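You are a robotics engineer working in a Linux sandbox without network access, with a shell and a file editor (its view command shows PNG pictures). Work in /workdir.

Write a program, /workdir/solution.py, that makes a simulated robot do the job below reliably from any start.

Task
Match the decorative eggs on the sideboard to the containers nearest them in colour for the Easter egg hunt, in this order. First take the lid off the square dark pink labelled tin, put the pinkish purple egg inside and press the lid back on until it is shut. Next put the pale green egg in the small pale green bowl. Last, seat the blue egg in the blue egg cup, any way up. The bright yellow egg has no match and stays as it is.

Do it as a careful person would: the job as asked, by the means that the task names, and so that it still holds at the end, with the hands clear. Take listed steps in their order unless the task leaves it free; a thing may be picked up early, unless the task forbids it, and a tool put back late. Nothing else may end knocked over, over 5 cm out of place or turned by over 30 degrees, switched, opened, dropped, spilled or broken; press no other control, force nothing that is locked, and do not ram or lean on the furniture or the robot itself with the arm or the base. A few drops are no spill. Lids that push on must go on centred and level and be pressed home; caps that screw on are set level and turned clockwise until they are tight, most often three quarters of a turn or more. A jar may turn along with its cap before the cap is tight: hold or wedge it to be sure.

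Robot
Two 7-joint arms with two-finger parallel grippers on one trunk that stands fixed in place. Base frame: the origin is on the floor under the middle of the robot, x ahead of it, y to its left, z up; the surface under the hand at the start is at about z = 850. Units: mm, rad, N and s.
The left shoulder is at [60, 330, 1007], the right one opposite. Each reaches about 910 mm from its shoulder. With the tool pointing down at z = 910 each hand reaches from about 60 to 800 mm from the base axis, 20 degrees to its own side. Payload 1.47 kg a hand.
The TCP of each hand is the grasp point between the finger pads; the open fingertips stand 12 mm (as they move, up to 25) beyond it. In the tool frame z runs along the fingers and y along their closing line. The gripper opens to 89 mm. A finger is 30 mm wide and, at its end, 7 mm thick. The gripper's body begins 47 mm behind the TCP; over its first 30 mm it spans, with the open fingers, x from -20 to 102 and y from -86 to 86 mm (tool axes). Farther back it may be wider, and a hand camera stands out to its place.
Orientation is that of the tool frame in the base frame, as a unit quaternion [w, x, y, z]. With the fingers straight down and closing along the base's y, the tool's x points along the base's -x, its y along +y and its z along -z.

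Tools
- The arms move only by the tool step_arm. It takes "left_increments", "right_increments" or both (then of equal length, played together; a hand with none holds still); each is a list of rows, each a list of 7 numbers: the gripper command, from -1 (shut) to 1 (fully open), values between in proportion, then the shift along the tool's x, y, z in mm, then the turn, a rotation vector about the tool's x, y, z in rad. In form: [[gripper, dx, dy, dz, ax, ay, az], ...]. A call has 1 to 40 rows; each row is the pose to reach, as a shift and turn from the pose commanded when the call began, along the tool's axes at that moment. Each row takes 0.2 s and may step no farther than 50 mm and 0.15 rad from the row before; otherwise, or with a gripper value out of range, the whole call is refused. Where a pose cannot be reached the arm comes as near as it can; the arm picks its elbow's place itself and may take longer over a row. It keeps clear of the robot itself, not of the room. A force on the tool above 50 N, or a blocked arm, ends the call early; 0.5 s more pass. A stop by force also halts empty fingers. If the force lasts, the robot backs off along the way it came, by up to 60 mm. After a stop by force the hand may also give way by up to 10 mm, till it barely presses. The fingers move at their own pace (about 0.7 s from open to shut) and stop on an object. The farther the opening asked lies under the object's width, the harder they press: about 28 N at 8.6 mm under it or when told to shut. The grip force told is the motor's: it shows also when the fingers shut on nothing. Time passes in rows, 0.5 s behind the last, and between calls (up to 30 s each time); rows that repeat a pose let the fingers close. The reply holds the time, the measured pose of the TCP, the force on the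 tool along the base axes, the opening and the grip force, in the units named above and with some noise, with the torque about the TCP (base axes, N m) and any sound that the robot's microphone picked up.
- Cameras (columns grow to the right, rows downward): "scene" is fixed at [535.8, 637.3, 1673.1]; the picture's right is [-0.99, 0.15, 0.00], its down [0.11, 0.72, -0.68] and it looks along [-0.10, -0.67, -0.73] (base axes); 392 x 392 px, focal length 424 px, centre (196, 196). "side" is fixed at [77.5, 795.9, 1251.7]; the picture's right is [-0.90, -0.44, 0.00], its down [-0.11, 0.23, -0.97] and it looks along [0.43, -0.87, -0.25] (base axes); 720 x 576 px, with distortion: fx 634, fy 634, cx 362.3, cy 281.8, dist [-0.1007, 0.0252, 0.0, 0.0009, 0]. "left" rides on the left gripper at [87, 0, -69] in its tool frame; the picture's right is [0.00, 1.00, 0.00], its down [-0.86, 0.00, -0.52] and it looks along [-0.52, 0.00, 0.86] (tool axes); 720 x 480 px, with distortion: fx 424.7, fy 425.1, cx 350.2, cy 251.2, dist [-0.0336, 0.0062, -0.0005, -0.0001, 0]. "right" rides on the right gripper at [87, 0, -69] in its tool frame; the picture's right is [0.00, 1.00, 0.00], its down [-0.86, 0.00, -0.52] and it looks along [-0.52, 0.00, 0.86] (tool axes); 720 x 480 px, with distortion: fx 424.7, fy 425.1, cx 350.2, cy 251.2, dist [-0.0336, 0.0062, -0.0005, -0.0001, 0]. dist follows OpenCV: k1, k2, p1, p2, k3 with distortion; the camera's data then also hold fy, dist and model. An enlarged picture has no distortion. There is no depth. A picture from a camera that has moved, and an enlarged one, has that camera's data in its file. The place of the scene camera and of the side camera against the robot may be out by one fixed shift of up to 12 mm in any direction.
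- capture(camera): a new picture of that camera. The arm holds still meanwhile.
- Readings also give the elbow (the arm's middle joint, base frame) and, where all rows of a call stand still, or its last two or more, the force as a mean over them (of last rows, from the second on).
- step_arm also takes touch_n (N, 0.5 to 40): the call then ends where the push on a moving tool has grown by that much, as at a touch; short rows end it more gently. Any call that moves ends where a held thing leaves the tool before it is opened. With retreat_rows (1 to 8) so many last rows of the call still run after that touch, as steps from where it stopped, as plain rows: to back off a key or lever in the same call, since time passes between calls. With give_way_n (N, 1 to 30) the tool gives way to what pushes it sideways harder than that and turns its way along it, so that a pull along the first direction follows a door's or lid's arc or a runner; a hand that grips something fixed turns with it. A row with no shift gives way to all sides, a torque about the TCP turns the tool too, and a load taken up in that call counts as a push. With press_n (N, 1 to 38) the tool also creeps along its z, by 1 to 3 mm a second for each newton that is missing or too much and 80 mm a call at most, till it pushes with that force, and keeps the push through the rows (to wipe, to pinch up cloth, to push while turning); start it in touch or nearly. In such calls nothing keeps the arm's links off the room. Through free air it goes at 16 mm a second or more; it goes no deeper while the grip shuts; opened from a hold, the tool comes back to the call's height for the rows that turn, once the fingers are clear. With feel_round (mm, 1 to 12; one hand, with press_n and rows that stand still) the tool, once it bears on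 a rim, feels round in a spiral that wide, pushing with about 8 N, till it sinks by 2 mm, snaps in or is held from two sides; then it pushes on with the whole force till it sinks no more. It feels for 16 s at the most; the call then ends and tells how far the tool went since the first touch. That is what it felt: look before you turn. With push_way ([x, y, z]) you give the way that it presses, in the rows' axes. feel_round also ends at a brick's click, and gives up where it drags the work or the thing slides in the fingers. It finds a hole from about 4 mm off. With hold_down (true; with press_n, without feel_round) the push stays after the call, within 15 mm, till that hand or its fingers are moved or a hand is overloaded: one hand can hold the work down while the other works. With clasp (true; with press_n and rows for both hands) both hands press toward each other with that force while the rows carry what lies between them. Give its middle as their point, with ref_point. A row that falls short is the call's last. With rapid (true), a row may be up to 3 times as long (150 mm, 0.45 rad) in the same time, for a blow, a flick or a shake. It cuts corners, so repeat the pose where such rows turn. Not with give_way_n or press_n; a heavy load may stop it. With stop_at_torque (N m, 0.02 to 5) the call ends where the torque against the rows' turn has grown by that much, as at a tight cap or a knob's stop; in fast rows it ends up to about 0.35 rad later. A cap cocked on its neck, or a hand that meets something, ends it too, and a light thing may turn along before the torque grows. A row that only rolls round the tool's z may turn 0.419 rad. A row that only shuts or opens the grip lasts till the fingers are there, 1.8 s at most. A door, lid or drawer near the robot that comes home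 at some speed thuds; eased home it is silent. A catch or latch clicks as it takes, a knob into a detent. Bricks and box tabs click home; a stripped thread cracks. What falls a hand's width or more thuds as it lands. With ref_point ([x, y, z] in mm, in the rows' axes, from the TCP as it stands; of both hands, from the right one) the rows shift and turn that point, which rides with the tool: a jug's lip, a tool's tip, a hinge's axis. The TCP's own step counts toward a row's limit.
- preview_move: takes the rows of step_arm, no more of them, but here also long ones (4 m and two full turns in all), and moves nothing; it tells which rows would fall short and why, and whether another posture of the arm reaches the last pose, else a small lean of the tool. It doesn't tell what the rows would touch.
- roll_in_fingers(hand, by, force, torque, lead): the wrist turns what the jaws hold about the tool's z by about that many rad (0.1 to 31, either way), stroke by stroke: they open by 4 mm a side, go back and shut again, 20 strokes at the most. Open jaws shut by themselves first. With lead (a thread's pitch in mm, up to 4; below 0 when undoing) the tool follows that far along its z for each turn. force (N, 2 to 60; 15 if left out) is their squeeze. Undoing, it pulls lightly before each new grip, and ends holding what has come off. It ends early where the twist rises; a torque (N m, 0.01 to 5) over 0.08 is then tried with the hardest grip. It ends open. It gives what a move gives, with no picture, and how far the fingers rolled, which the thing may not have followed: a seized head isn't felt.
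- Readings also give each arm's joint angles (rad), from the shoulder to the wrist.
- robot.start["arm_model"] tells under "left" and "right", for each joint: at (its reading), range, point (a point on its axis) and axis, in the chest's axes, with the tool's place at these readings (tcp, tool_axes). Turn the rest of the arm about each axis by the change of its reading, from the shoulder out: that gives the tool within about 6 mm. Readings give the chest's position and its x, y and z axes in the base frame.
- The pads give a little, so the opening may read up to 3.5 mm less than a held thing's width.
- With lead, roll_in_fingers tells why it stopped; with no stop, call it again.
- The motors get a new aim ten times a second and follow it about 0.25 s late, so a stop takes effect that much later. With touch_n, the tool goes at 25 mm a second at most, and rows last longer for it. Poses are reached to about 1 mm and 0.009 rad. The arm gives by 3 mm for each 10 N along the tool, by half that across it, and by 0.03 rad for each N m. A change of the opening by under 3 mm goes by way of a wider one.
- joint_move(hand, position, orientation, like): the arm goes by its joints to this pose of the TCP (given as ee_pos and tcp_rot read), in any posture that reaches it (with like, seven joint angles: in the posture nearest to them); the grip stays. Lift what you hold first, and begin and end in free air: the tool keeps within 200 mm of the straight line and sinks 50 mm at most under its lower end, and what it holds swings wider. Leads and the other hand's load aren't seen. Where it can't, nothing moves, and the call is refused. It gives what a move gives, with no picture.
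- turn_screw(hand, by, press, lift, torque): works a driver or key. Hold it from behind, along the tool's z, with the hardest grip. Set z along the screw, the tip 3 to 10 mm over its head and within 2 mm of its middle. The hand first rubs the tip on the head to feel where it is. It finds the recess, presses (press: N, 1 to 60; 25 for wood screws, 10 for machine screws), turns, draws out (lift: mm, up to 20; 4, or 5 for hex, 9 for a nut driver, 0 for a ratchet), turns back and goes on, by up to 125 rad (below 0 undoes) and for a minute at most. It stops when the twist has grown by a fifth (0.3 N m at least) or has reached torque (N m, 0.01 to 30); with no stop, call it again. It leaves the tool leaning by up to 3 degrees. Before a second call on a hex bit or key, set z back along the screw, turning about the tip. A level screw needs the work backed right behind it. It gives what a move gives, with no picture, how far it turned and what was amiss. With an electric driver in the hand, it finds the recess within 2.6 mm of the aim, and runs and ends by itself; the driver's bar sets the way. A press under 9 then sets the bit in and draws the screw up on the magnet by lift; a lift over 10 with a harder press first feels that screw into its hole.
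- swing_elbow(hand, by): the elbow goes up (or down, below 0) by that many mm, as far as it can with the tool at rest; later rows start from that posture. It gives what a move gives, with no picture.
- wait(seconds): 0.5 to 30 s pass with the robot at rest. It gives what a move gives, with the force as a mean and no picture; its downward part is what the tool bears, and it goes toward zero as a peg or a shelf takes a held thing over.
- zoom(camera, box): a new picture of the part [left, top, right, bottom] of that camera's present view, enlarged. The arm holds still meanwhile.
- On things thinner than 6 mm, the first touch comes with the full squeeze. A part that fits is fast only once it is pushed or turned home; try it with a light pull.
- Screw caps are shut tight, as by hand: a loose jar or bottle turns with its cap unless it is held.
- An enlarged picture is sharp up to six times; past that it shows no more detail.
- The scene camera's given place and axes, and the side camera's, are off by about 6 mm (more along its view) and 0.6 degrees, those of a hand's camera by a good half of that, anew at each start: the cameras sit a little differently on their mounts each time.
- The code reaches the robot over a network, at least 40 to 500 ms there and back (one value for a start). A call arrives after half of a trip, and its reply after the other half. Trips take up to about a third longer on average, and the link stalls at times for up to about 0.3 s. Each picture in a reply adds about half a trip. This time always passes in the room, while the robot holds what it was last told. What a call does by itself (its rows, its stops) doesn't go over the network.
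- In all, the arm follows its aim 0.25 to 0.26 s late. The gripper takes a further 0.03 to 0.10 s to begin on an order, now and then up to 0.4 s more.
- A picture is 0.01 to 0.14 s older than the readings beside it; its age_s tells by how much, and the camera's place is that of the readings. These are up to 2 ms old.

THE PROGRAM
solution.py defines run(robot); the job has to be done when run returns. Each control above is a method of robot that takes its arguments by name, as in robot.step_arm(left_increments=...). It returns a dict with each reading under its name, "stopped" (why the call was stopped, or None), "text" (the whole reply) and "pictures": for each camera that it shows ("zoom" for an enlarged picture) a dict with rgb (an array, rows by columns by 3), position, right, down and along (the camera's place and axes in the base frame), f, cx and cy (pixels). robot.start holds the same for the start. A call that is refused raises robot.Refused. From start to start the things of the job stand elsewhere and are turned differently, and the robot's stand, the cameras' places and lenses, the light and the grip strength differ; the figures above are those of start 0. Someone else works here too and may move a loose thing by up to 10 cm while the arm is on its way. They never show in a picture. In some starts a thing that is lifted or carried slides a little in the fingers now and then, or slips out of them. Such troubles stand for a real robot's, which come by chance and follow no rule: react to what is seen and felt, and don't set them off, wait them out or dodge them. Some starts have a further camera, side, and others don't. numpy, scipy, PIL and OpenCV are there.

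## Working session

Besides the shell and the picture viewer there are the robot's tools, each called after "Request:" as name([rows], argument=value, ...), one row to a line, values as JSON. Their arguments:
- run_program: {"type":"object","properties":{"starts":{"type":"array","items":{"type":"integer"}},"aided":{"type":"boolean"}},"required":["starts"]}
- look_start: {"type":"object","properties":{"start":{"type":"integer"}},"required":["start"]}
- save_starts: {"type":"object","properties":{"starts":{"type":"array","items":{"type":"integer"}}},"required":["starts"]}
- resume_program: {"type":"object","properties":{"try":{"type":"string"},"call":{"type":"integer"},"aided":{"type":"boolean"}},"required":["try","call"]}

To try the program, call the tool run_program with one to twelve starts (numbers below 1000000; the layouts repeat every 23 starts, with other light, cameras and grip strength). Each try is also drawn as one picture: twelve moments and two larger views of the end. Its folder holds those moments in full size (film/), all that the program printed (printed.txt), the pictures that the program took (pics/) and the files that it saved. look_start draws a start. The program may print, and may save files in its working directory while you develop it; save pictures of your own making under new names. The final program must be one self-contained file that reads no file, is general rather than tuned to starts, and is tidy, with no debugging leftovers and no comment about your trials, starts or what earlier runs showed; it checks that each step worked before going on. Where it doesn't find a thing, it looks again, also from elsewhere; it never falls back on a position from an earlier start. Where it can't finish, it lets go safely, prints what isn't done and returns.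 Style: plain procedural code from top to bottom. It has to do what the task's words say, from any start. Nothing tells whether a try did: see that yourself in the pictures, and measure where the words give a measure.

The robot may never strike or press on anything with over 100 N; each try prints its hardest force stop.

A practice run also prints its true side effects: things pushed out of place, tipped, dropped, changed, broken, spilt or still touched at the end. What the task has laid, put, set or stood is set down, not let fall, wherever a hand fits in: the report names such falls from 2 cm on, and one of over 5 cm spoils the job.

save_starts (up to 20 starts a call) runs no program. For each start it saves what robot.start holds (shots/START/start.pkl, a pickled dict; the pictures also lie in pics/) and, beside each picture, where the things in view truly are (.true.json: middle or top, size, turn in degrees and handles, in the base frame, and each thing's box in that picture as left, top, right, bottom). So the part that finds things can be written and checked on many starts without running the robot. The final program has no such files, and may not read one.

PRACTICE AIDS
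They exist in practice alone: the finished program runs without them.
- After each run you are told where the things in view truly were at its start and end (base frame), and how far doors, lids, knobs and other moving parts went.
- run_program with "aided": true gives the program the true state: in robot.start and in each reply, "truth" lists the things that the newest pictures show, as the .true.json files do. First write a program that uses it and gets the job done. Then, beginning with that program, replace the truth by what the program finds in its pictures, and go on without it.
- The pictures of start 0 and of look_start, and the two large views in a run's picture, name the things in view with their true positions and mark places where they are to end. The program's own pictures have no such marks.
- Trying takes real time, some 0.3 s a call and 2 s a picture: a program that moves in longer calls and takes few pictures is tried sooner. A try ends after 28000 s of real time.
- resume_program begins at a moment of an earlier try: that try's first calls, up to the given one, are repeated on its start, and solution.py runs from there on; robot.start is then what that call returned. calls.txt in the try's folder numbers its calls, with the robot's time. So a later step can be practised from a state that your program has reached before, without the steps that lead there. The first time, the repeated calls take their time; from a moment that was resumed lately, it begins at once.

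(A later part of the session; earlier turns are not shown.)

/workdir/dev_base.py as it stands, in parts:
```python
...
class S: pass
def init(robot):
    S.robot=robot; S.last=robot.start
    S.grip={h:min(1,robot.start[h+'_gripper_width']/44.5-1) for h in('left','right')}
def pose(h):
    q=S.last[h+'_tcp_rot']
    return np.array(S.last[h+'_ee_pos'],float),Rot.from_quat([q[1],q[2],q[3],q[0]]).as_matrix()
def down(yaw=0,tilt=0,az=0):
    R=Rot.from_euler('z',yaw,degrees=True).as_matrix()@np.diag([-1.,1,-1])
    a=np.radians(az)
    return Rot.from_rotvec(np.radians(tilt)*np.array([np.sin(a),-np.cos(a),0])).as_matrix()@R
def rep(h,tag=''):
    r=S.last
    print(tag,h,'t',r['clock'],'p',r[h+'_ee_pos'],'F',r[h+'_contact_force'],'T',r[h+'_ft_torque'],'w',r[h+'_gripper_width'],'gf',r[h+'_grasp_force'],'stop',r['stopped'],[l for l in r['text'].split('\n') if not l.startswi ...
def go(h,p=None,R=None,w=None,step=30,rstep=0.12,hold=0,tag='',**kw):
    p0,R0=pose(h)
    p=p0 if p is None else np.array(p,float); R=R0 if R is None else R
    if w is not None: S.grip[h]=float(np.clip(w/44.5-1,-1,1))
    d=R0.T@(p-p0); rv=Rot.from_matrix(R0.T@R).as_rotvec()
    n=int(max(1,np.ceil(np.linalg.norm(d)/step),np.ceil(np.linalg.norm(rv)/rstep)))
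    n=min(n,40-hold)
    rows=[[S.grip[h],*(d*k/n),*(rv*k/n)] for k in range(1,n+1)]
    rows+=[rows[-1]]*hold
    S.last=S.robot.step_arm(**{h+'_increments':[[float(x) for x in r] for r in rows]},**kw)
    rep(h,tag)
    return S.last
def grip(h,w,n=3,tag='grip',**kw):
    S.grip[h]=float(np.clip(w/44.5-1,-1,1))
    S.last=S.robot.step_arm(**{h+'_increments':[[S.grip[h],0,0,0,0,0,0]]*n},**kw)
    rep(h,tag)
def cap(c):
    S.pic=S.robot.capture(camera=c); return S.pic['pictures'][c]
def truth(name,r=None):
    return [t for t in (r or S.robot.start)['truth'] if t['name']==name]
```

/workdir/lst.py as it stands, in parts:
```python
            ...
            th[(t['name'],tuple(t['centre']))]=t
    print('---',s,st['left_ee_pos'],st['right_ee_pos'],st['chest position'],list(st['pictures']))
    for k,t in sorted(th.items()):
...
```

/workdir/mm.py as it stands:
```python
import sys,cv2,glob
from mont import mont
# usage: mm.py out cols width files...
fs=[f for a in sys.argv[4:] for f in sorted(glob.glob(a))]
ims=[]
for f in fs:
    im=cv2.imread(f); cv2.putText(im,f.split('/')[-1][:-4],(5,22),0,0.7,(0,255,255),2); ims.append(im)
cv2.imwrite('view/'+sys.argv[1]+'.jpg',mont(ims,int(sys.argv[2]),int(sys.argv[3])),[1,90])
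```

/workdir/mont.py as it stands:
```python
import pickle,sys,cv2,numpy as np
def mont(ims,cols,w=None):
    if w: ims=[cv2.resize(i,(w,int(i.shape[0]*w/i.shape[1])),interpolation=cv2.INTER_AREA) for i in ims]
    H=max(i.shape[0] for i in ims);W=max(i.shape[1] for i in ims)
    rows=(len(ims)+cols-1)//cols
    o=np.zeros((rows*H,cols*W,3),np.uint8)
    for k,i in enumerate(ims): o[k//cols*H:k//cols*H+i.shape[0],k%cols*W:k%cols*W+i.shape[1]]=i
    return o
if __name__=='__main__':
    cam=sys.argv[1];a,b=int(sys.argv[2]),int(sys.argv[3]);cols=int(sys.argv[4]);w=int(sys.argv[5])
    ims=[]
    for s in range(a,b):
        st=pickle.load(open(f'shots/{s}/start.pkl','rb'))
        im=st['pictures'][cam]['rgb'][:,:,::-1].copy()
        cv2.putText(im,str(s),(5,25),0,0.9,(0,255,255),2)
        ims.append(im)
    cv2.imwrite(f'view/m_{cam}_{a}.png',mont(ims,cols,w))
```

View /workdir/view/a.jpg

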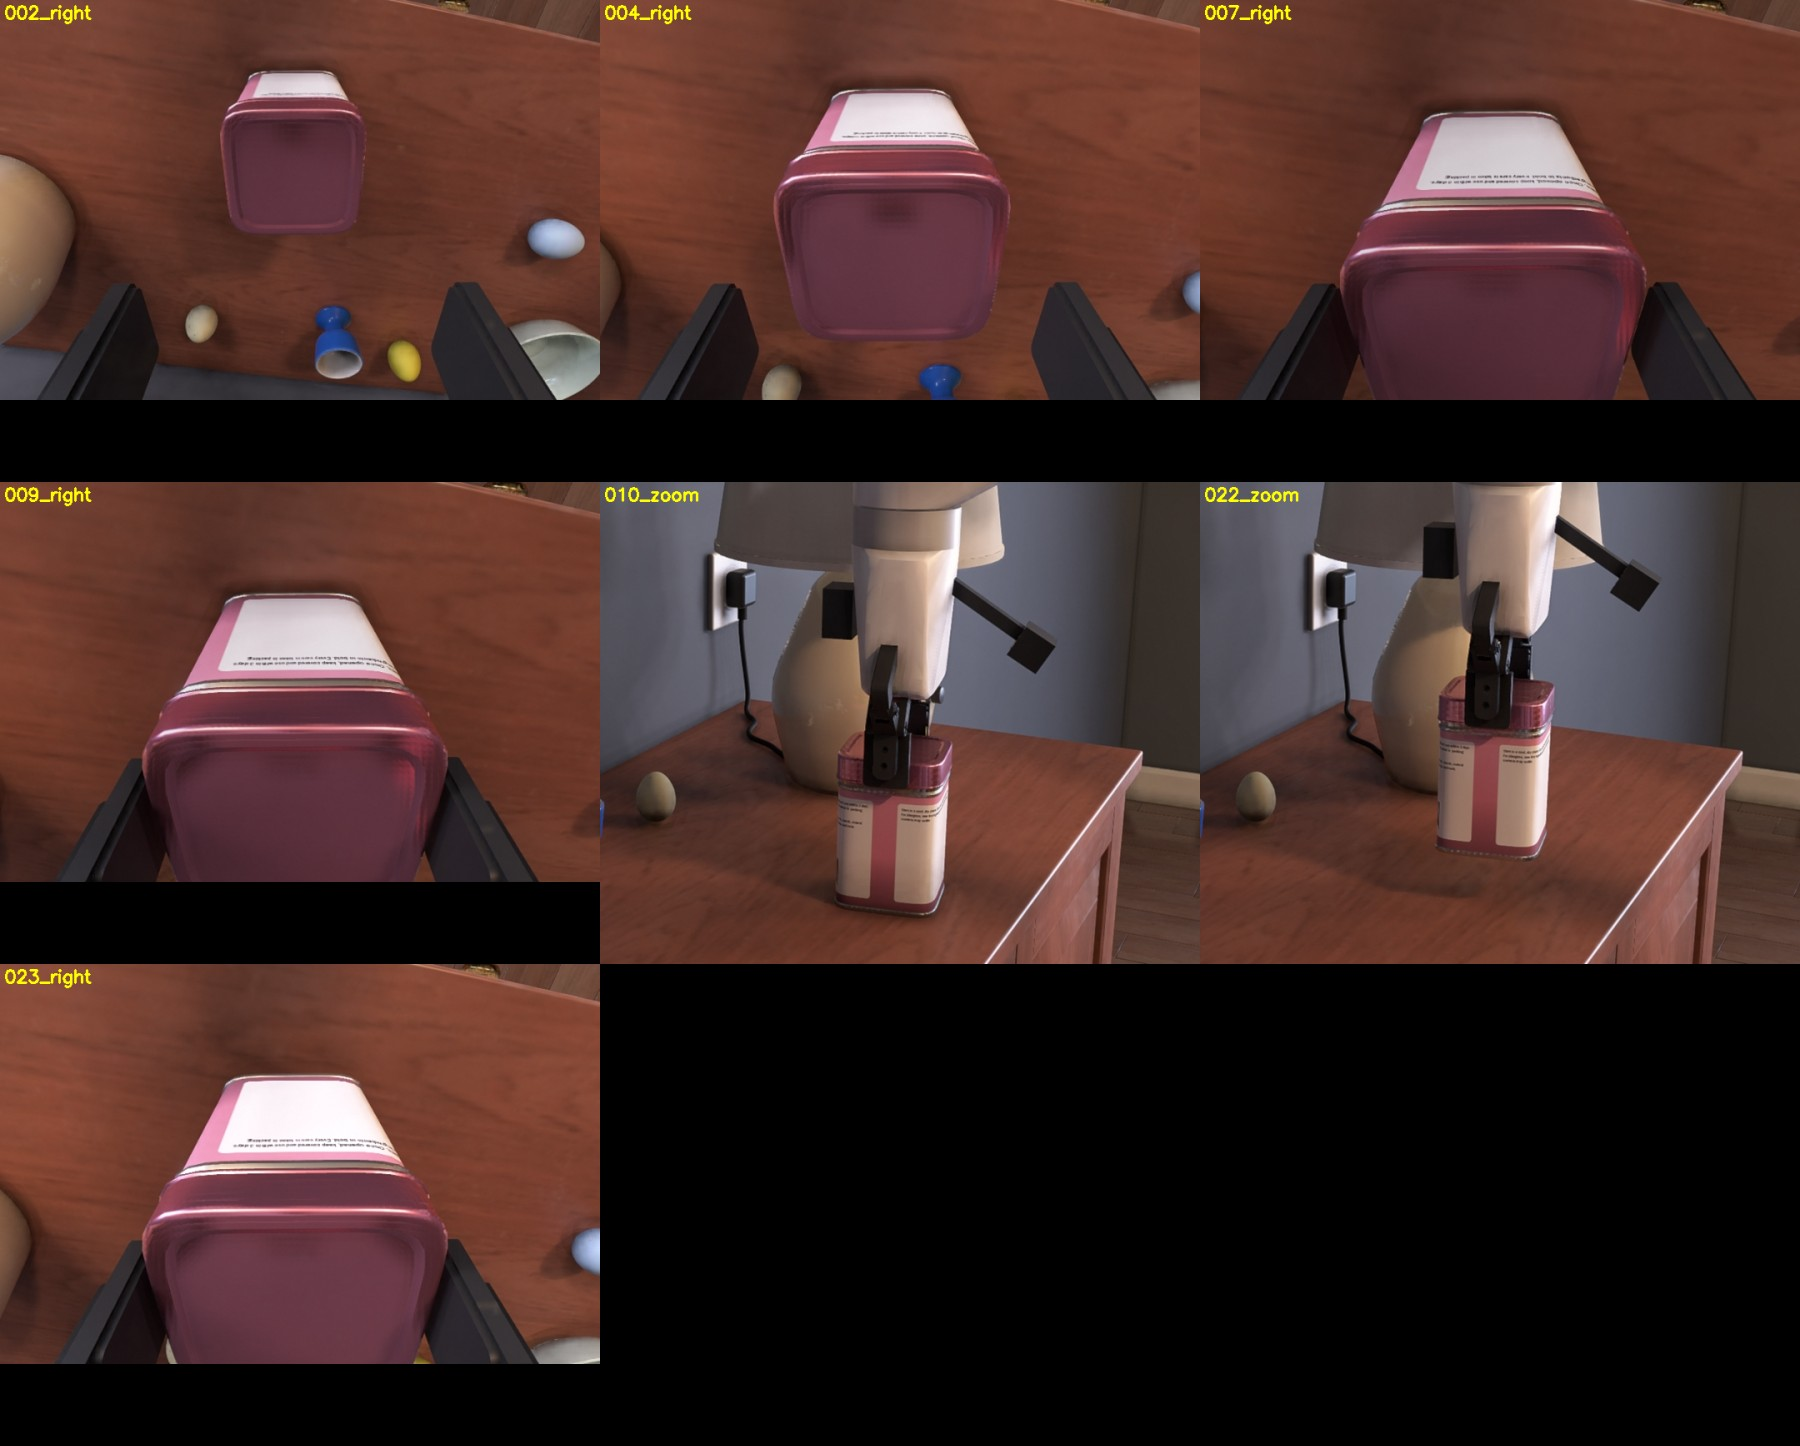

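```bash
cd /workdir; cat >> dev_base.py <<'E'
def frame(az,pitch):
    "tool z towards azimuth az, pitched down; camera on top"
    a,p=np.radians(az),np.radians(pitch)
    h=np.array([np.cos(a),np.sin(a),0]);u=np.array([0,0,1.])
    z=h*np.cos(p)-u*np.sin(p);x=h*np.sin(p)+u*np.cos(p)
    return np.column_stack([x,np.cross(z,x),z])
def jm(h,p,R,**kw):
    q=Rot.from_matrix(R).as_quat()
    S.last=S.robot.joint_move(hand=h,position=[float(v) for v in p],orientation=[float(v) for v in (q[3],*q[:3])],**kw)
    rep(h,'jm');print(S.last[h+'_joint angles'])
def zoom_at(c,p,size):
    k=S.robot.start['pictures'][c] if c in('scene','side') else cap(c)
    d=np.array(p)-k['position'];z=d@k['along']
    u=k['cx']+k['f']*(d@k['right'])/z;v=k['cy']+k['f']*(d@k['down'])/z;r=k['f']*size/z/2
    H,W=k['rgb'].shape[:2]
    S.pic=S.robot.zoom(camera=c,box=[int(max(0,u-r)),int(max(0,v-r)),int(min(W,u+r)),int(min(H,v+r))])
def prev(h,p,R):
    p0,R0=pose(h)
    r=S.robot.preview_move(**{h+'_increments':[[S.grip[h],*map(float,R0.T@(p-p0)),*map(float,Rot.from_matrix(R0.T@R).as_rotvec())]]})
    print('preview',r)
E
cat > exp.py <<'E'
def run(robot):
    init(robot)
    # left camera looks level along -y at the right hand
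    Rl=frame(-90,-15)
    jm('right',[380,-130,1080],down(0))
    go('left',[350,230,1150],down(90))
    go('left',[380,110,1110],frame(-90,0))
    print(S.last['left_joint angles'])
    go('left',[380,110,1110],frame(-90,-10))
    cap('left')
    grip('right',36);cap('left')
    go('right',R=down(-90));cap('left')
    grip('right',82);cap('left')
    grip('right',50);cap('left')
    prev('right',np.array([380,90,1080.]),down(-90))
    prev('right',np.array([1380,90,1080.]),down(-90))
    prev('right',np.array([380,-130,1180.]),down(-90))
E
cat dev_base.py exp.py > solution.py
```

```text
(no output)
```

Request:
run_program(starts=[0])

```text
start 0: the program ran to its end; ended at 22 s after 16 calls; force stops 0; side effects: none; picture: runs/005_start0/film.png
truly, at the start (base frame, mm): tea tin middle [396.0, -119.0, 906.0], turned 10.0 degrees; decorative egg middle [393.0, 250.0, 868.0], turned 180.0 degrees; decorative egg middle [633.0, -181.0, 872.0], turned 47.0 degrees; small bowl middle [625.0, 211.0, 873.0], turned -97.0 degrees; decorative egg middle [463.0, 150.0, 868.0], turned 180.0 degrees; egg cup middle [622.0, -32.0, 881.0], turned -142.0 degrees; lid middle [396.0, -119.0, 957.0], turned 10.0 degrees; table lamp switch middle [444.0, -370.0, 942.0], slid to -0.0 (shut 0.0, open 2.0); table lamp middle [528.0, -370.0, 1060.0], turned -90.0 degrees; teapot lid middle [486.0, 447.0, 979.0], turned -120.0 degrees
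truly, at the end (base frame, mm): tea tin middle [396.0, -119.0, 906.0], turned 10.0 degrees; decorative egg middle [393.0, 250.0, 868.0], turned 180.0 degrees; decorative egg middle [633.0, -181.0, 872.0], turned 47.0 degrees; small bowl middle [625.0, 211.0, 873.0], turned -97.0 degrees; decorative egg middle [463.0, 150.0, 868.0], turned 180.0 degrees; egg cup middle [622.0, -32.0, 881.0], turned -142.0 degrees; lid middle [396.0, -119.0, 957.0], turned 10.0 degrees; table lamp switch middle [444.0, -370.0, 942.0], slid to -0.0 (shut 0.0, open 2.0); table lamp middle [528.0, -370.0, 1060.0], turned -90.0 degrees; decorative egg middle [653.0, 60.0, 875.0], turned 180.0 degrees; teapot lid middle [486.0, 447.0, 979.0], turned -120.0 degrees; teapot middle [488.0, 450.0, 909.0], turned -120.0 degrees
truly, parts that move: table lamp switch slides from 0 (shut) to 2 (open) mm: -0 at the start, -0 to -0 on the way, -0 at the end; top right sideboard drawer slides from 0 (shut) to 338 (open) mm: 0 at the start, 0 to 0 on the way, 0 at the end
jm right t 1.4 p [380.1, -130.0, 1079.5] F [-0.5, 0.1, 0.1] T [-0.03, 0.02, -0.03] w 88.3 gf 0.0 stop None []
[1.11, -0.384, -0.445, 2.056, -0.164, 1.438, -2.426]
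 left t 5.0 p [349.7, 229.5, 1149.2] F [-0.3, -0.4, -0.3] T [-0.03, 0.02, 0.02] w 88.8 gf 0.1 stop None []
 left t 8.6 p [379.7, 110.9, 1111.3] F [0.6, -0.1, 0.2] T [-0.01, 0.02, -0.02] w 88.8 gf 0.0 stop None []
[0.916, -0.637, -0.852, 2.611, 1.278, 1.175, -2.147]
 left t 9.8 p [380.7, 109.9, 1109.3] F [-0.4, 1.0, -0.8] T [0.0, 0.02, 0.01] w 88.8 gf 0.1 stop None []
grip right t 11.9 p [379.9, -130.1, 1079.9] F [0.1, 0.3, 0.0] T [0.0, 0.03, -0.02] w 35.9 gf 0.0 stop None []
 right t 15.9 p [380.0, -129.8, 1079.7] F [-0.7, -0.1, 0.9] T [-0.02, 0.02, 0.02] w 35.9 gf 0.0 stop None []
grip right t 18.3 p [380.0, -129.8, 1079.9] F [0.8, -0.2, 0.3] T [-0.02, -0.01, -0.04] w 82.2 gf 0.0 stop None []
grip right t 20.5 p [380.0, -129.8, 1079.9] F [-0.2, -0.1, -0.7] T [-0.02, -0.01, 0.0] w 50.1 gf 0.0 stop None []
preview {'stopped': None, 'text': 'every row is in reach', 'every row is in reach': '', 'pictures': {}}
preview {'stopped': None, 'text': 'right hand would fall short: row 1 (row 1: the arm is stretched; short by 753.0 mm and 0.0 rad; no clear posture reaches the last pose from here)', 'right hand would fall short': 'row 1 (row 1: the arm is stretched; short by 753.0 mm and 0.0 rad; no clear posture reaches the last pose from here)', 'pictures': {}}
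preview {'stopped': None, 'text': 'every row is in reach', 'every row is in reach': '', 'pictures': {}}
```

```bash
cd /workdir; python3 mm.py a 3 600 'runs/005_start0/pics/00[1-9]*.png' 'runs/005_start0/pics/0[1-9]*.png'
```

```text
(no output)
```

View /workdir/view/a.jpg

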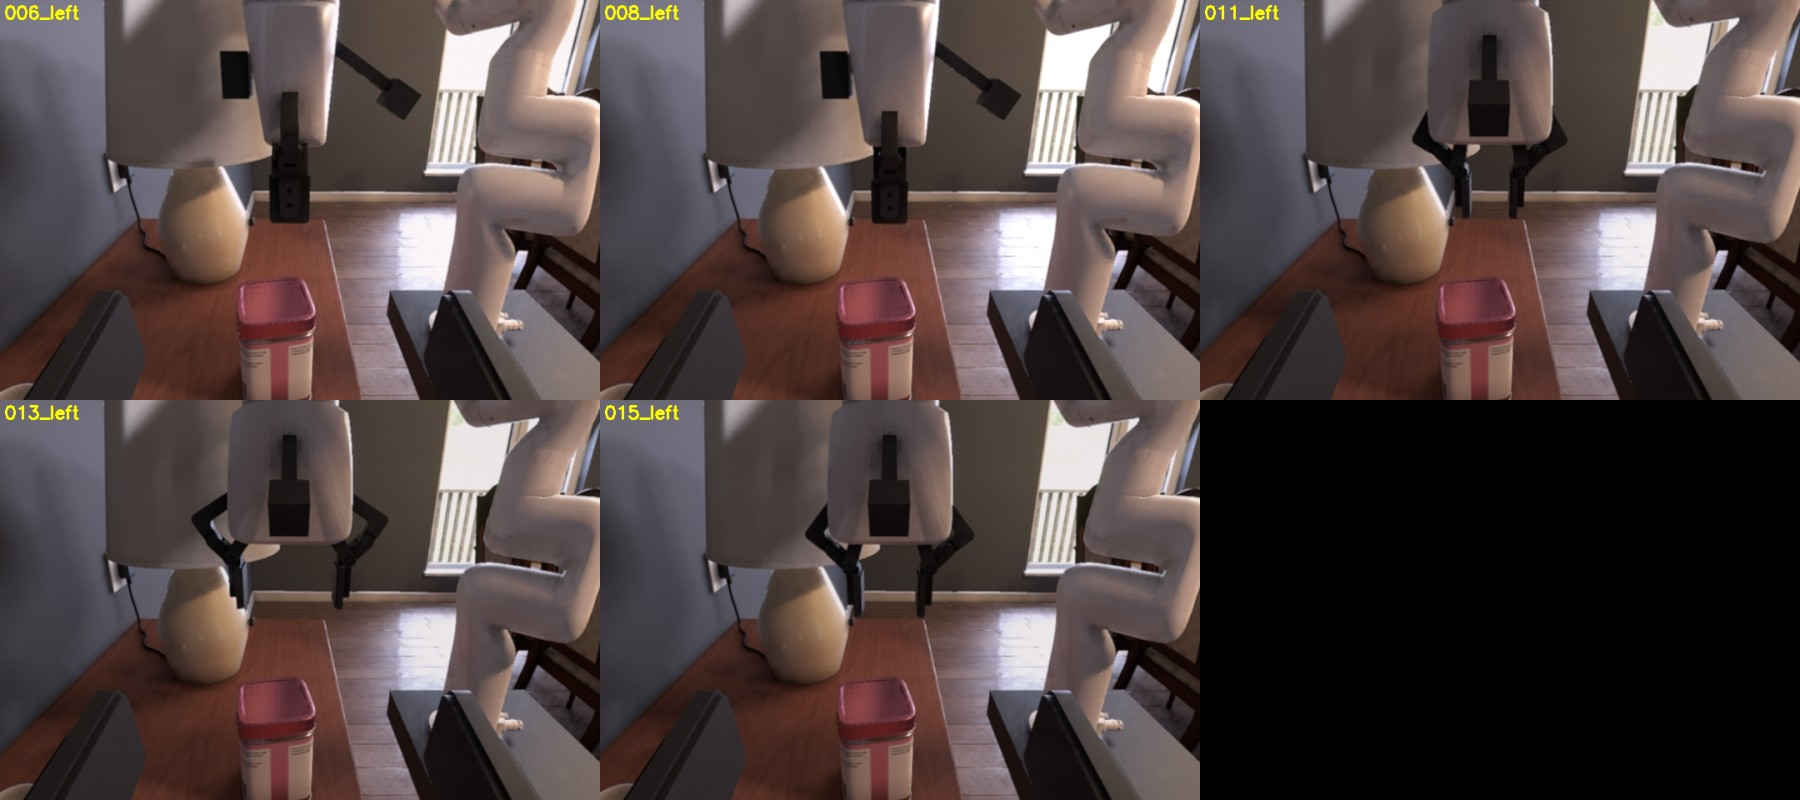

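```bash
cd /workdir; cat > camutil.py <<'E'
import json,cv2,numpy as np
def load(f):
    c=json.load(open(f.replace('.png','.json')))
    c={k:(np.array(v,float) if isinstance(v,list) else v) for k,v in c.items()}
    c['rgb']=cv2.imread(f)[:,:,::-1].copy(); return c
def proj(c,P):
    d=np.asarray(P,float)-c['position'];z=d@c['along'];x=d@c['right']/z;y=d@c['down']/z
    if 'dist' in c:
        k1,k2,p1,p2,k3=c['dist'];r=x*x+y*y;s=1+k1*r+k2*r*r+k3*r**3
        x,y=x*s+2*p1*x*y+p2*(r+2*x*x),y*s+p1*(r+2*y*y)+2*p2*x*y
    return np.stack([c['cx']+c['f']*x,c['cy']+c.get('fy',c['f'])*y],-1)
def rect(c,o,a,b,ra,rb,k=3,grid=20,gam=0.6):
    A,B=np.meshgrid(np.arange(ra[0],ra[1],1/k),np.arange(rb[0],rb[1],1/k))
    uv=proj(c,np.array(o)+A[...,None]*np.array(a)+B[...,None]*np.array(b)).astype(np.float32)
    im=cv2.remap(c['rgb'][:,:,::-1].copy(),uv[...,0],uv[...,1],cv2.INTER_CUBIC)
    im=(255*(im/255.)**gam).astype(np.uint8)
    if grid:
      for v in range(-1000,1500,grid):
        if ra[0]<=v<ra[1]: x=int((v-ra[0])*k);im[:,x]=im[:,x]//2+np.array([0,127,0],np.uint8);cv2.putText(im,str(v),(x+1,10),0,.35,(0,255,255))
        if rb[0]<=v<rb[1]: y=int((v-rb[0])*k);im[y]=im[y]//2+np.array([0,127,0],np.uint8);cv2.putText(im,str(v),(0,y-1),0,.35,(0,255,255))
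    return im
E
python3 - <<'E'
from camutil import *
o=[380,-130,1080]
ims=[rect(load(f'runs/005_start0/pics/{n}_left.png'),o,[-1,0,0],[0,0,-1],(-90,115),(-160,40)) for n in('008','011','013')]
cv2.imwrite('view/a.jpg',np.hstack(ims))
E
```

```text
(no output)
```

View /workdir/view/a.jpg

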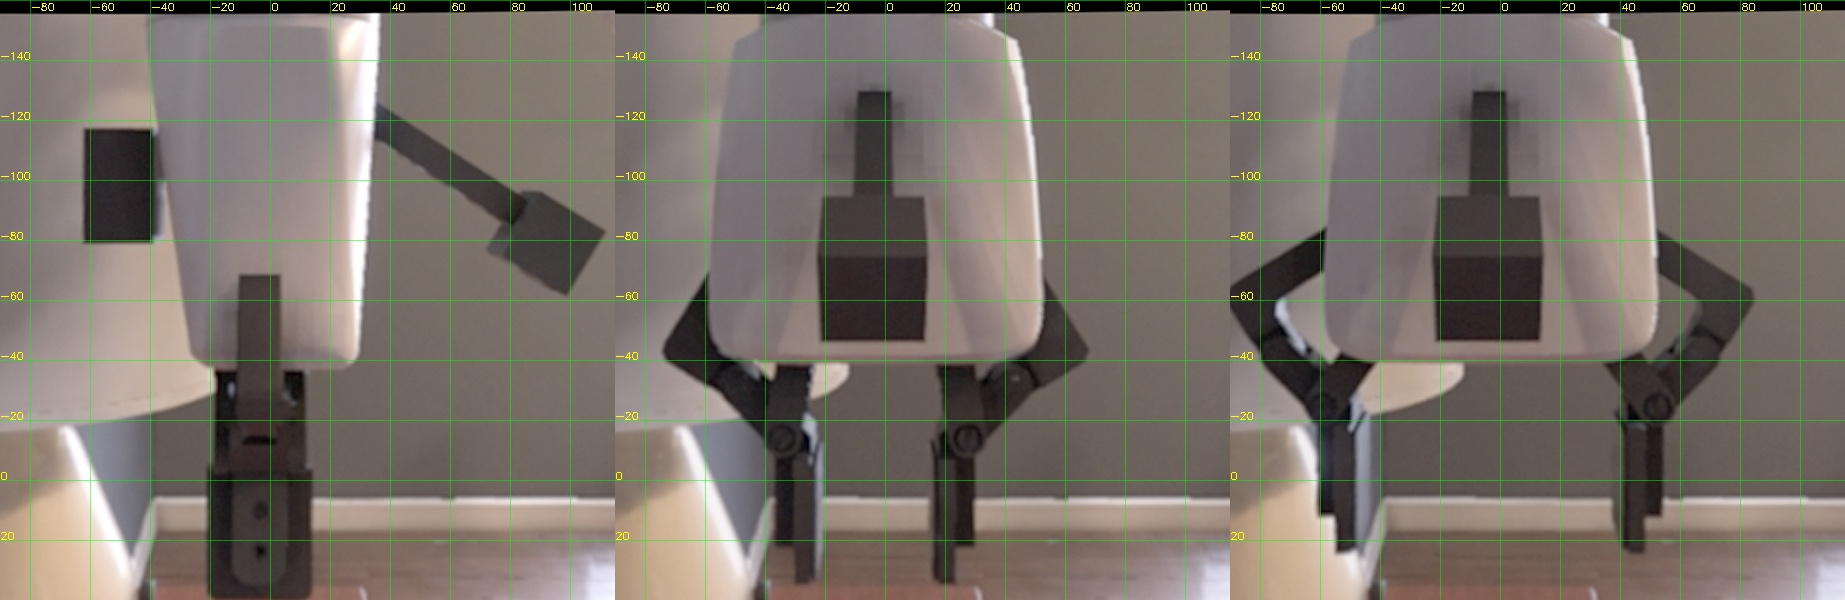

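```bash
cd /workdir; cat > exp.py <<'E'
def run(robot):
    init(robot)
    c=np.array([396,-119,0.]);az=-80
    h=np.array([np.cos(np.radians(az)),np.sin(np.radians(az)),0]);U=np.array([0,0,1.])
    Rl=frame(az,25);pl=c-h*18+U*910
    Rr=frame(az,110);pr=c+U*962
    jm('right',pr+U*110,Rr)
    cap('right')
    go('left',[350,200,1150],down(90))
    go('left',pl-h*70+U*100,Rl)
    go('left',pl-h*70,Rl)
    cap('left')
    go('left',pl,Rl,step=10,touch_n=5)
    grip('left',0)
    cap('left')
    prev('right',pr,Rr)
    go('right',pr+U*30,Rr)
    go('right',pr+U*30,Rr)
    go('right',pr,Rr,step=10,touch_n=5)
    grip('right',0)
    zoom_at('side',c+U*980,300)
    cap('right')
    for k in range(12):
        go('right',pr+U*2*(k+1),Rr,hold=2);rep('left','    ')
        print(truth('lid',S.last)[0]['centre'],truth('tea tin',S.last)[0]['centre'])
    cap('right')
    zoom_at('side',c+U*980,300)
    go('right',pr+U*40+h*60,Rr)
    go('right',pr+U*100+h*100-np.array([60,0,0]),Rr)
    cap('left')
    grip('left',89)
    go('left',pl-h*70,Rl)
    go('left',pl-h*70+U*130,Rl)
    cap('left')
    go('left',c-h*20+U*1060,frame(az,60))
    cap('left')
    zoom_at('side',c+U*980,300)
    print(truth('lid',S.pic),truth('tea tin',S.pic))
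E
cat dev_base.py exp.py > solution.py
```

```text
(no output)
```

Request:
run_program(starts=[0], aided=true)

```text
start 0: the program ran to its end; ended at 56 s after 40 calls; force stops 0; side effects: lamp was pushed out of place; lamp is still touched; tea tin/cap is still touched; picture: runs/006_start0/film.png
truly, at the start (base frame, mm): tea tin middle [396.0, -119.0, 906.0], turned 10.0 degrees; decorative egg middle [393.0, 250.0, 868.0], turned 180.0 degrees; decorative egg middle [633.0, -181.0, 872.0], turned 47.0 degrees; small bowl middle [625.0, 211.0, 873.0], turned -97.0 degrees; decorative egg middle [463.0, 150.0, 868.0], turned 180.0 degrees; egg cup middle [622.0, -32.0, 881.0], turned -142.0 degrees; lid middle [396.0, -119.0, 957.0], turned 10.0 degrees; table lamp switch middle [444.0, -370.0, 942.0], slid to -0.0 (shut 0.0, open 2.0); table lamp middle [528.0, -370.0, 1060.0], turned -90.0 degrees; teapot lid middle [486.0, 447.0, 979.0], turned -120.0 degrees
truly, at the end (base frame, mm): tea tin middle [396.0, -119.0, 906.0], turned 10.0 degrees; decorative egg middle [393.0, 250.0, 868.0], turned 180.0 degrees; decorative egg middle [633.0, -181.0, 872.0], turned 47.0 degrees; small bowl middle [625.0, 211.0, 873.0], turned -97.0 degrees; decorative egg middle [463.0, 150.0, 868.0], turned 180.0 degrees; egg cup middle [622.0, -32.0, 881.0], turned -142.0 degrees; lid middle [354.0, -217.0, 1056.0], turned 10.0 degrees; table lamp switch middle [371.0, -365.0, 969.0], slid to -0.0 (shut 0.0, open 2.0); table lamp middle [456.0, -430.0, 1066.0], turned -111.0 degrees; decorative egg middle [653.0, 60.0, 875.0], turned 180.0 degrees; table lamp cord middle [618.0, -475.0, 885.0]; top right sideboard drawer middle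 [455.0, 40.0, 669.0], slid to 0.0 (shut 0.0, open 338.0)
truly, parts that move: table lamp switch slides from 0 (shut) to 2 (open) mm: -0 at the start, -0 to -0 on the way, -0 at the end; top right sideboard drawer slides from 0 (shut) to 338 (open) mm: 0 at the start, 0 to 0 on the way, 0 at the end
96.1, -119.2, 976.1] F [0.5, 0.7, 0.2] T [-0.04, -0.01, -0.03] w 81.4 gf 27.9 stop None []
     left t 36.9 p [392.8, -102.0, 910.4] F [0.1, -0.1, -0.5] T [-0.02, 0.0, -0.01] w 73.7 gf 27.6 stop None []
[396.0, -119.0, 972.0] [396.0, -119.0, 906.0]
 right t 38.2 p [396.0, -118.9, 978.5] F [-0.5, 0.8, -0.3] T [0.03, 0.02, -0.02] w 81.4 gf 27.9 stop None []
     left t 38.2 p [392.8, -102.0, 910.4] F [0.3, 0.4, 1.0] T [0.03, 0.02, -0.03] w 73.7 gf 27.6 stop None []
[396.0, -119.0, 974.0] [396.0, -119.0, 906.0]
 right t 39.6 p [396.0, -119.0, 979.1] F [0.3, 1.2, -0.7] T [0.01, -0.04, -0.02] w 81.4 gf 27.5 stop None []
     left t 39.6 p [392.8, -102.1, 910.4] F [-0.8, 1.0, 0.6] T [-0.01, -0.02, -0.02] w 73.7 gf 28.1 stop None []
[396.0, -119.0, 975.0] [396.0, -119.0, 906.0]
 right t 41.0 p [396.0, -118.8, 982.4] F [-0.1, 0.3, -0.4] T [-0.04, 0.0, 0.01] w 81.4 gf 28.2 stop None []
     left t 41.0 p [392.9, -102.0, 910.4] F [-0.5, 0.5, 0.0] T [-0.02, 0.01, -0.02] w 73.7 gf 28.1 stop None []
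[396.0, -119.0, 978.0] [396.0, -119.0, 906.0]
 right t 42.4 p [396.1, -118.7, 984.4] F [0.2, 0.1, 0.2] T [-0.02, 0.0, 0.0] w 81.4 gf 28.1 stop None []
     left t 42.4 p [392.9, -102.1, 910.4] F [0.4, -0.9, -0.2] T [-0.01, -0.02, 0.01] w 73.7 gf 28.0 stop None []
[396.0, -119.0, 980.0] [396.0, -119.0, 906.0]
 right t 43.7 p [396.1, -119.5, 985.9] F [0.4, 0.3, -0.4] T [0.01, 0.02, -0.04] w 81.4 gf 27.2 stop None []
     left t 43.7 p [392.8, -102.0, 910.4] F [-0.5, 0.4, -0.3] T [0.01, 0.03, 0.02] w 73.7 gf 27.8 stop None []
[396.0, -120.0, 981.0] [396.0, -119.0, 906.0]
 right t 46.1 p [406.1, -178.8, 1002.0] F [-0.2, -0.2, -0.1] T [0.04, -0.04, 0.01] w 81.4 gf 27.5 stop None []
 right t 47.6 p [355.3, -217.6, 1060.4] F [-0.3, -1.5, -0.4] T [0.1, -0.02, -0.02] w 81.4 gf 27.8 stop None []
grip left t 49.8 p [392.8, -102.1, 910.4] F [-0.1, -0.4, 0.3] T [0.01, 0.01, 0.01] w 88.8 gf 0.0 stop None []
 left t 51.2 p [380.2, -32.8, 910.5] F [0.2, 0.4, -0.5] T [0.0, 0.0, -0.01] w 88.8 gf 0.0 stop None []
 left t 53.0 p [381.2, -32.1, 1040.7] F [0.7, 0.5, 0.0] T [0.03, -0.01, 0.01] w 88.8 gf 0.1 stop None []
 left t 55.5 p [393.3, -99.5, 1059.6] F [0.0, -0.9, -0.3] T [0.01, -0.02, 0.01] w 88.8 gf 0.0 stop None []
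[{'name': 'lid', 'centre': [354.0, -217.0, 1056.0], 'size': [82.0, 82.0, 18.0], 'yaw': 10.0, 'tilt': 0, 'foot_top_z': [1047.0, 1065.0]}] [{'name': 'tea tin', 'centre': [396.0, -119.0, 906.0], 'size': [74.0, 74.0, 113.0], 'yaw': 10.0, 'tilt': 0, 'foot_top_z': [850.0, 963.0]}]
```

```bash
cd /workdir; head -38 runs/006_start0/printed.txt | cut -c1-220; python3 mm.py a 4 480 'runs/006_start0/pics/00[1-9]*.png' 'runs/006_start0/pics/0[1-9]*.png'
```

```text
jm right t 5.3 p [396.1, -119.2, 1072.0] F [-0.4, 0.3, -0.8] T [-0.01, -0.01, -0.01] w 88.3 gf 0.0 stop None []
[-0.276, -0.419, 0.515, 2.128, 0.564, 1.403, 1.497]
 left t 9.3 p [349.4, 200.6, 1150.4] F [-0.5, 0.1, -0.1] T [-0.03, -0.01, -0.01] w 88.8 gf 0.0 stop None []
 left t 12.1 p [381.3, -31.8, 1009.7] F [0.0, 0.5, 0.2] T [-0.04, -0.01, 0.01] w 88.8 gf 0.0 stop None []
 left t 13.8 p [380.6, -32.2, 908.5] F [0.0, 0.4, 0.2] T [-0.02, 0.01, 0.01] w 88.8 gf 0.0 stop None []
 left t 17.9 p [391.8, -101.8, 910.6] F [-0.2, 0.1, 0.4] T [0.0, -0.01, -0.02] w 88.8 gf 0.1 stop None []
grip left t 19.6 p [393.2, -102.2, 910.2] F [-0.1, 0.9, -0.4] T [0.01, -0.01, 0.0] w 73.7 gf 28.5 stop None []
preview {'stopped': None, 'text': 'every row is in reach', 'every row is in reach': '', 'truth': [{'name': 'tea tin', 'centre': [396.0, -119.0, 906.0], 'size': [74.0, 74.0, 113.0], 'yaw': 10.0, 'tilt': 0, 'foot_top_z': [
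 right t 21.7 p [396.8, -118.5, 991.7] F [-0.2, 0.0, -0.5] T [-0.04, -0.03, 0.0] w 88.3 gf 0.1 stop None []
 right t 22.7 p [395.6, -119.6, 992.8] F [0.2, 0.0, 0.8] T [0.0, 0.0, 0.0] w 88.3 gf 0.0 stop None []
 right t 24.7 p [395.3, -118.8, 961.3] F [-1.0, 0.3, -0.1] T [-0.01, 0.01, 0.02] w 88.3 gf 0.0 stop None []
grip right t 26.2 p [395.6, -118.9, 961.6] F [0.2, 0.1, -0.7] T [0.02, 0.0, -0.01] w 81.4 gf 27.6 stop None []
 right t 28.6 p [395.7, -118.8, 962.3] F [-0.1, 0.4, -4.1] T [-0.03, -0.04, -0.02] w 81.4 gf 27.8 stop None []
     left t 28.6 p [392.8, -102.1, 910.9] F [-0.8, 0.4, 1.7] T [-0.04, -0.02, 0.01] w 73.7 gf 28.1 stop None []
[396.0, -119.0, 958.0] [396.0, -119.0, 907.0]
 right t 30.0 p [396.7, -119.8, 967.5] F [-1.7, 0.1, 0.1] T [-0.03, -0.06, 0.0] w 81.4 gf 28.1 stop None ['heard: pop']
     left t 30.0 p [392.9, -102.1, 910.4] F [0.4, -0.2, 0.7] T [0.04, -0.03, 0.03] w 73.7 gf 27.8 stop None ['heard: pop']
[397.0, -120.0, 963.0] [396.0, -119.0, 906.0]
 right t 31.3 p [395.7, -118.4, 968.2] F [0.7, 0.0, 0.4] T [0.04, 0.01, 0.02] w 81.4 gf 27.8 stop None []
     left t 31.3 p [392.8, -102.1, 910.4] F [0.0, -0.7, -0.6] T [0.03, 0.03, 0.02] w 73.7 gf 28.0 stop None []
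[396.0, -119.0, 964.0] [396.0, -119.0, 906.0]
 right t 32.7 p [396.7, -119.7, 970.0] F [-0.1, -0.1, 0.7] T [-0.01, 0.02, 0.0] w 81.4 gf 27.9 stop None []
     left t 32.7 p [392.8, -102.1, 910.4] F [0.5, 1.3, -0.7] T [0.01, -0.01, -0.01] w 73.7 gf 27.8 stop None []
[397.0, -120.0, 966.0] [396.0, -119.0, 906.0]
 right t 34.1 p [395.7, -118.7, 972.2] F [0.9, -0.5, -0.5] T [0.01, -0.02, 0.01] w 81.4 gf 27.8 stop None []
     left t 34.1 p [392.8, -102.0, 910.4] F [0.3, -0.5, -0.3] T [-0.01, 0.0, -0.03] w 73.7 gf 27.8 stop None []
[396.0, -119.0, 968.0] [396.0, -119.0, 906.0]
 right t 35.5 p [395.8, -118.7, 973.2] F [0.1, 0.4, 1.1] T [-0.01, 0.01, -0.01] w 81.4 gf 27.8 stop None []
     left t 35.5 p [392.8, -102.0, 910.4] F [-0.6, 0.4, -0.8] T [-0.03, 0.02, 0.0] w 73.7 gf 27.8 stop None []
[396.0, -119.0, 969.0] [396.0, -119.0, 906.0]
 right t 36.9 p [396.1, -119.2, 976.1] F [0.5, 0.7, 0.2] T [-0.04, -0.01, -0.03] w 81.4 gf 27.9 stop None []
     left t 36.9 p [392.8, -102.0, 910.4] F [0.1, -0.1, -0.5] T [-0.02, 0.0, -0.01] w 73.7 gf 27.6 stop None []
[396.0, -119.0, 972.0] [396.0, -119.0, 906.0]
 right t 38.2 p [396.0, -118.9, 978.5] F [-0.5, 0.8, -0.3] T [0.03, 0.02, -0.02] w 81.4 gf 27.9 stop None []
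     left t 38.2 p [392.8, -102.0, 910.4] F [0.3, 0.4, 1.0] T [0.03, 0.02, -0.03] w 73.7 gf 27.6 stop None []
[396.0, -119.0, 974.0] [396.0, -119.0, 906.0]
 right t 39.6 p [396.0, -119.0, 979.1] F [0.3, 1.2, -0.7] T [0.01, -0.04, -0.02] w 81.4 gf 27.5 stop None []
     left t 39.6 p [392.8, -102.1, 910.4] F [-0.8, 1.0, 0.6] T [-0.01, -0.02, -0.02] w 73.7 gf 28.1 stop None []
```

View /workdir/view/a.jpg

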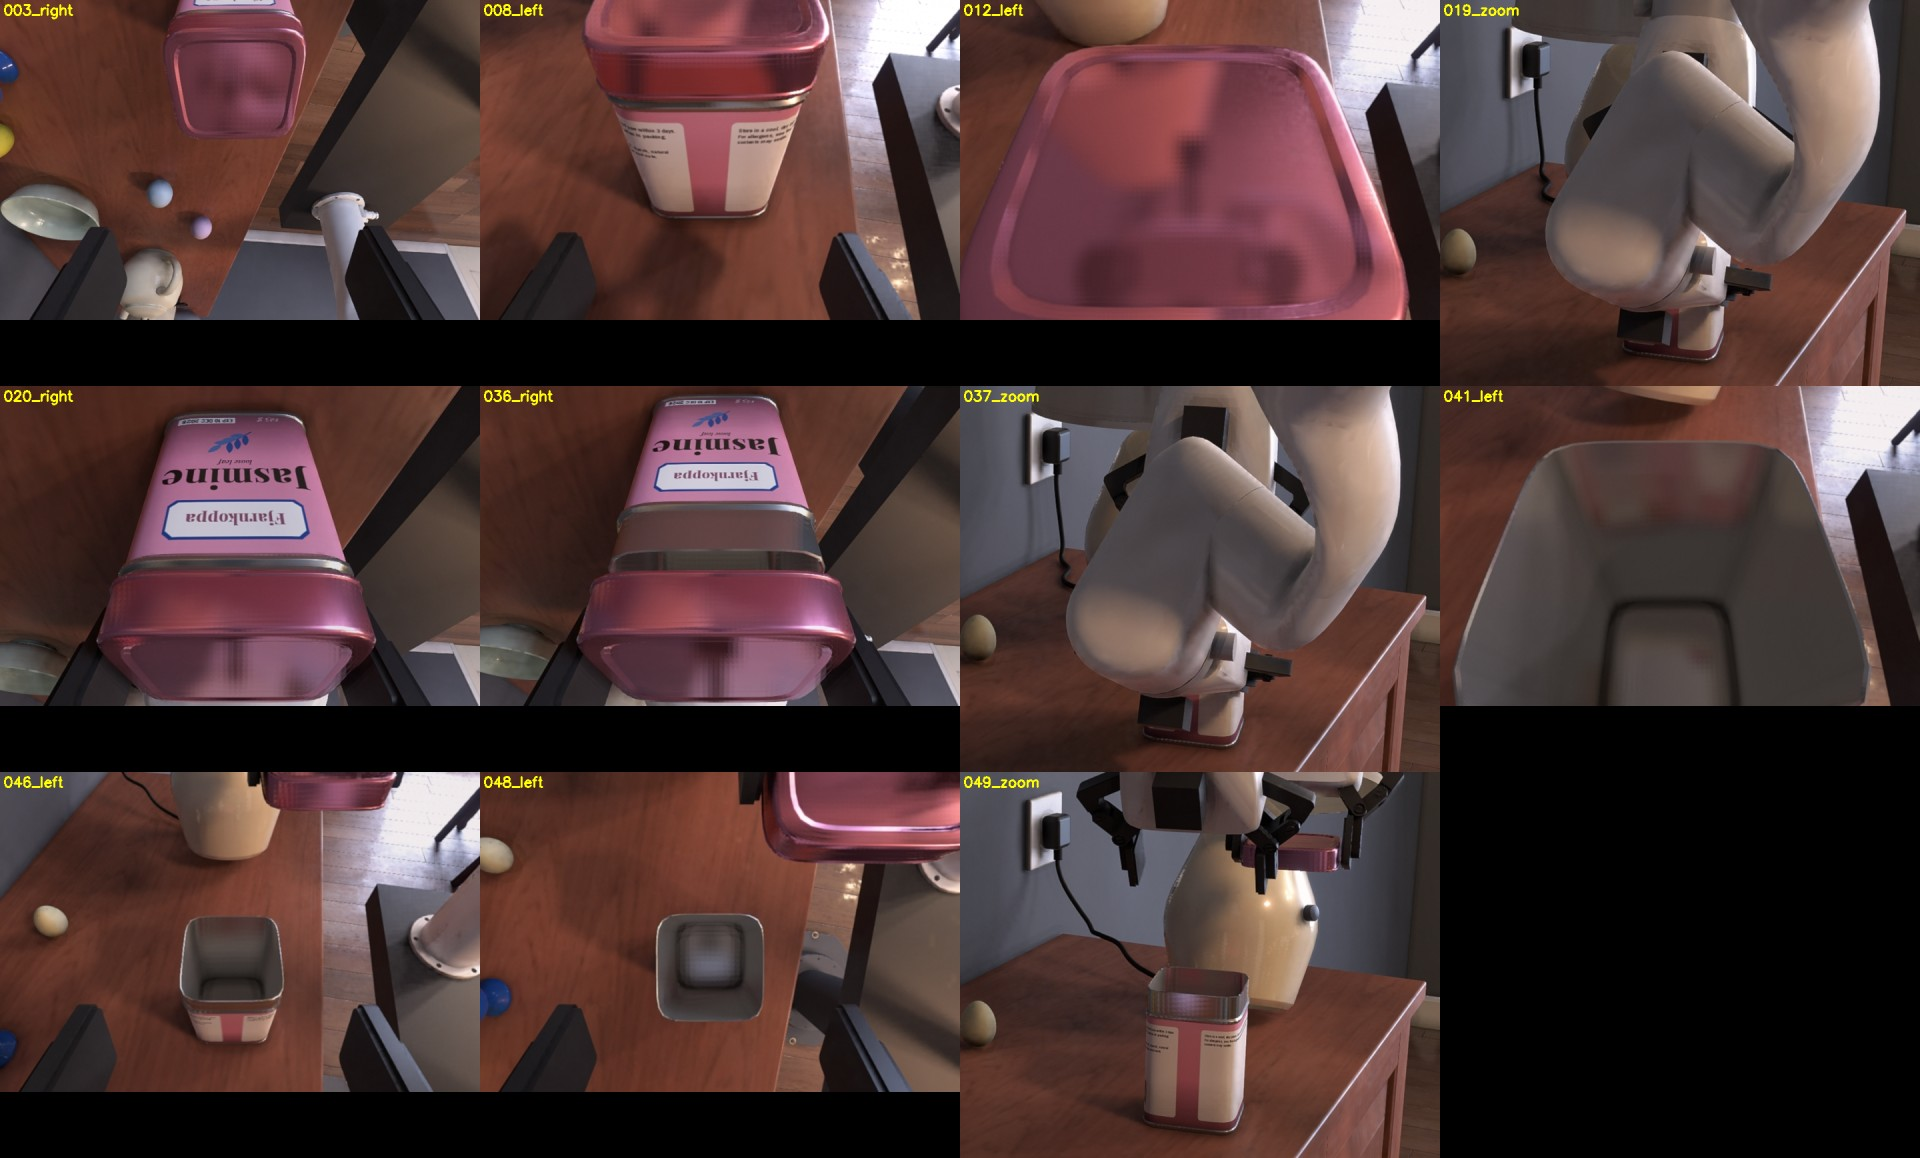

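```bash
cd /workdir; cut -c1-100 runs/006_start0/calls.txt | sed -n '28,42p'; cat >> dev_base.py <<'E'
def tr(name,near=None):
    r=truth(name,S.last)
    if near is not None: r=sorted(r,key=lambda t:np.linalg.norm(np.array(t['centre'])-near))[:1]
    for t in r: print('    ',name,t['centre'],t['yaw'],t['tilt'])
E
cat > exp.py <<'E'
def run(robot):
    init(robot); S.grip={'left':-1,'right':-1}
    c=np.array([396,-119,0.]);az=-80
    h=np.array([np.cos(np.radians(az)),np.sin(np.radians(az)),0]);U=np.array([0,0,1.])
    Rl=frame(az,25);pl=c-h*18+U*910
    Rr=frame(az,110);pr=c+U*962
    grip('left',89)
    go('left',pl-h*70,Rl)
    go('left',pl-h*130+U*130,Rl)
    go('left',[393,250,1000],down(90),w=60)
    go('right',[270,-250,1020],Rr)
    egg=np.array([393,250,868.])
    go('left',egg+U*80,down(90));cap('left')
    go('left',egg+U*19,down(90),step=15)
    grip('left',30);tr('decorative egg',egg);cap('left')
    go('left',egg+U*160,down(90));tr('decorative egg',egg)
    go('left',c+U*1030,down(55));cap('left');tr('decorative egg',c)
    go('left',c+U*1000,down(55));cap('left');tr('decorative egg',c)
    go('left',c+U*920,down(55),step=5,touch_n=3);cap('left');tr('decorative egg',c);tr('tea tin')
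    go('left',pose('left')[0]+U*5,down(55))
    grip('left',41);tr('decorative egg',c);tr('tea tin');cap('left')
    go('left',c+U*1030,down(55));cap('left')
    go('left',[400,150,1080],down(55))
    go('right',pr+U*40,Rr);cap('right')
    go('right',pr+U*22,Rr);cap('right')
    for k in range(12):
        go('right',pr+U*(16-2*k),Rr,hold=2);tr('lid')
        if S.last['right_contact_force'][2]>25: break
    cap('right')
    go('right',pr+U*6,Rr,hold=2);tr('lid')
    go('right',pr,Rr,hold=2);tr('lid')
    grip('right',89)
    go('right',pr+U*60,Rr,hold=2);tr('lid')
E
cat dev_base.py exp.py > solution.py
```

```text
28 43.7 s step_arm
29 44.1 s capture
30 44.5 s zoom
31 46.1 s step_arm
32 47.6 s step_arm
33 47.9 s capture
34 49.8 s step_arm
35 51.2 s step_arm
36 53.0 s step_arm
37 53.2 s capture
38 55.5 s step_arm
39 55.7 s capture
40 56.1 s zoom
```

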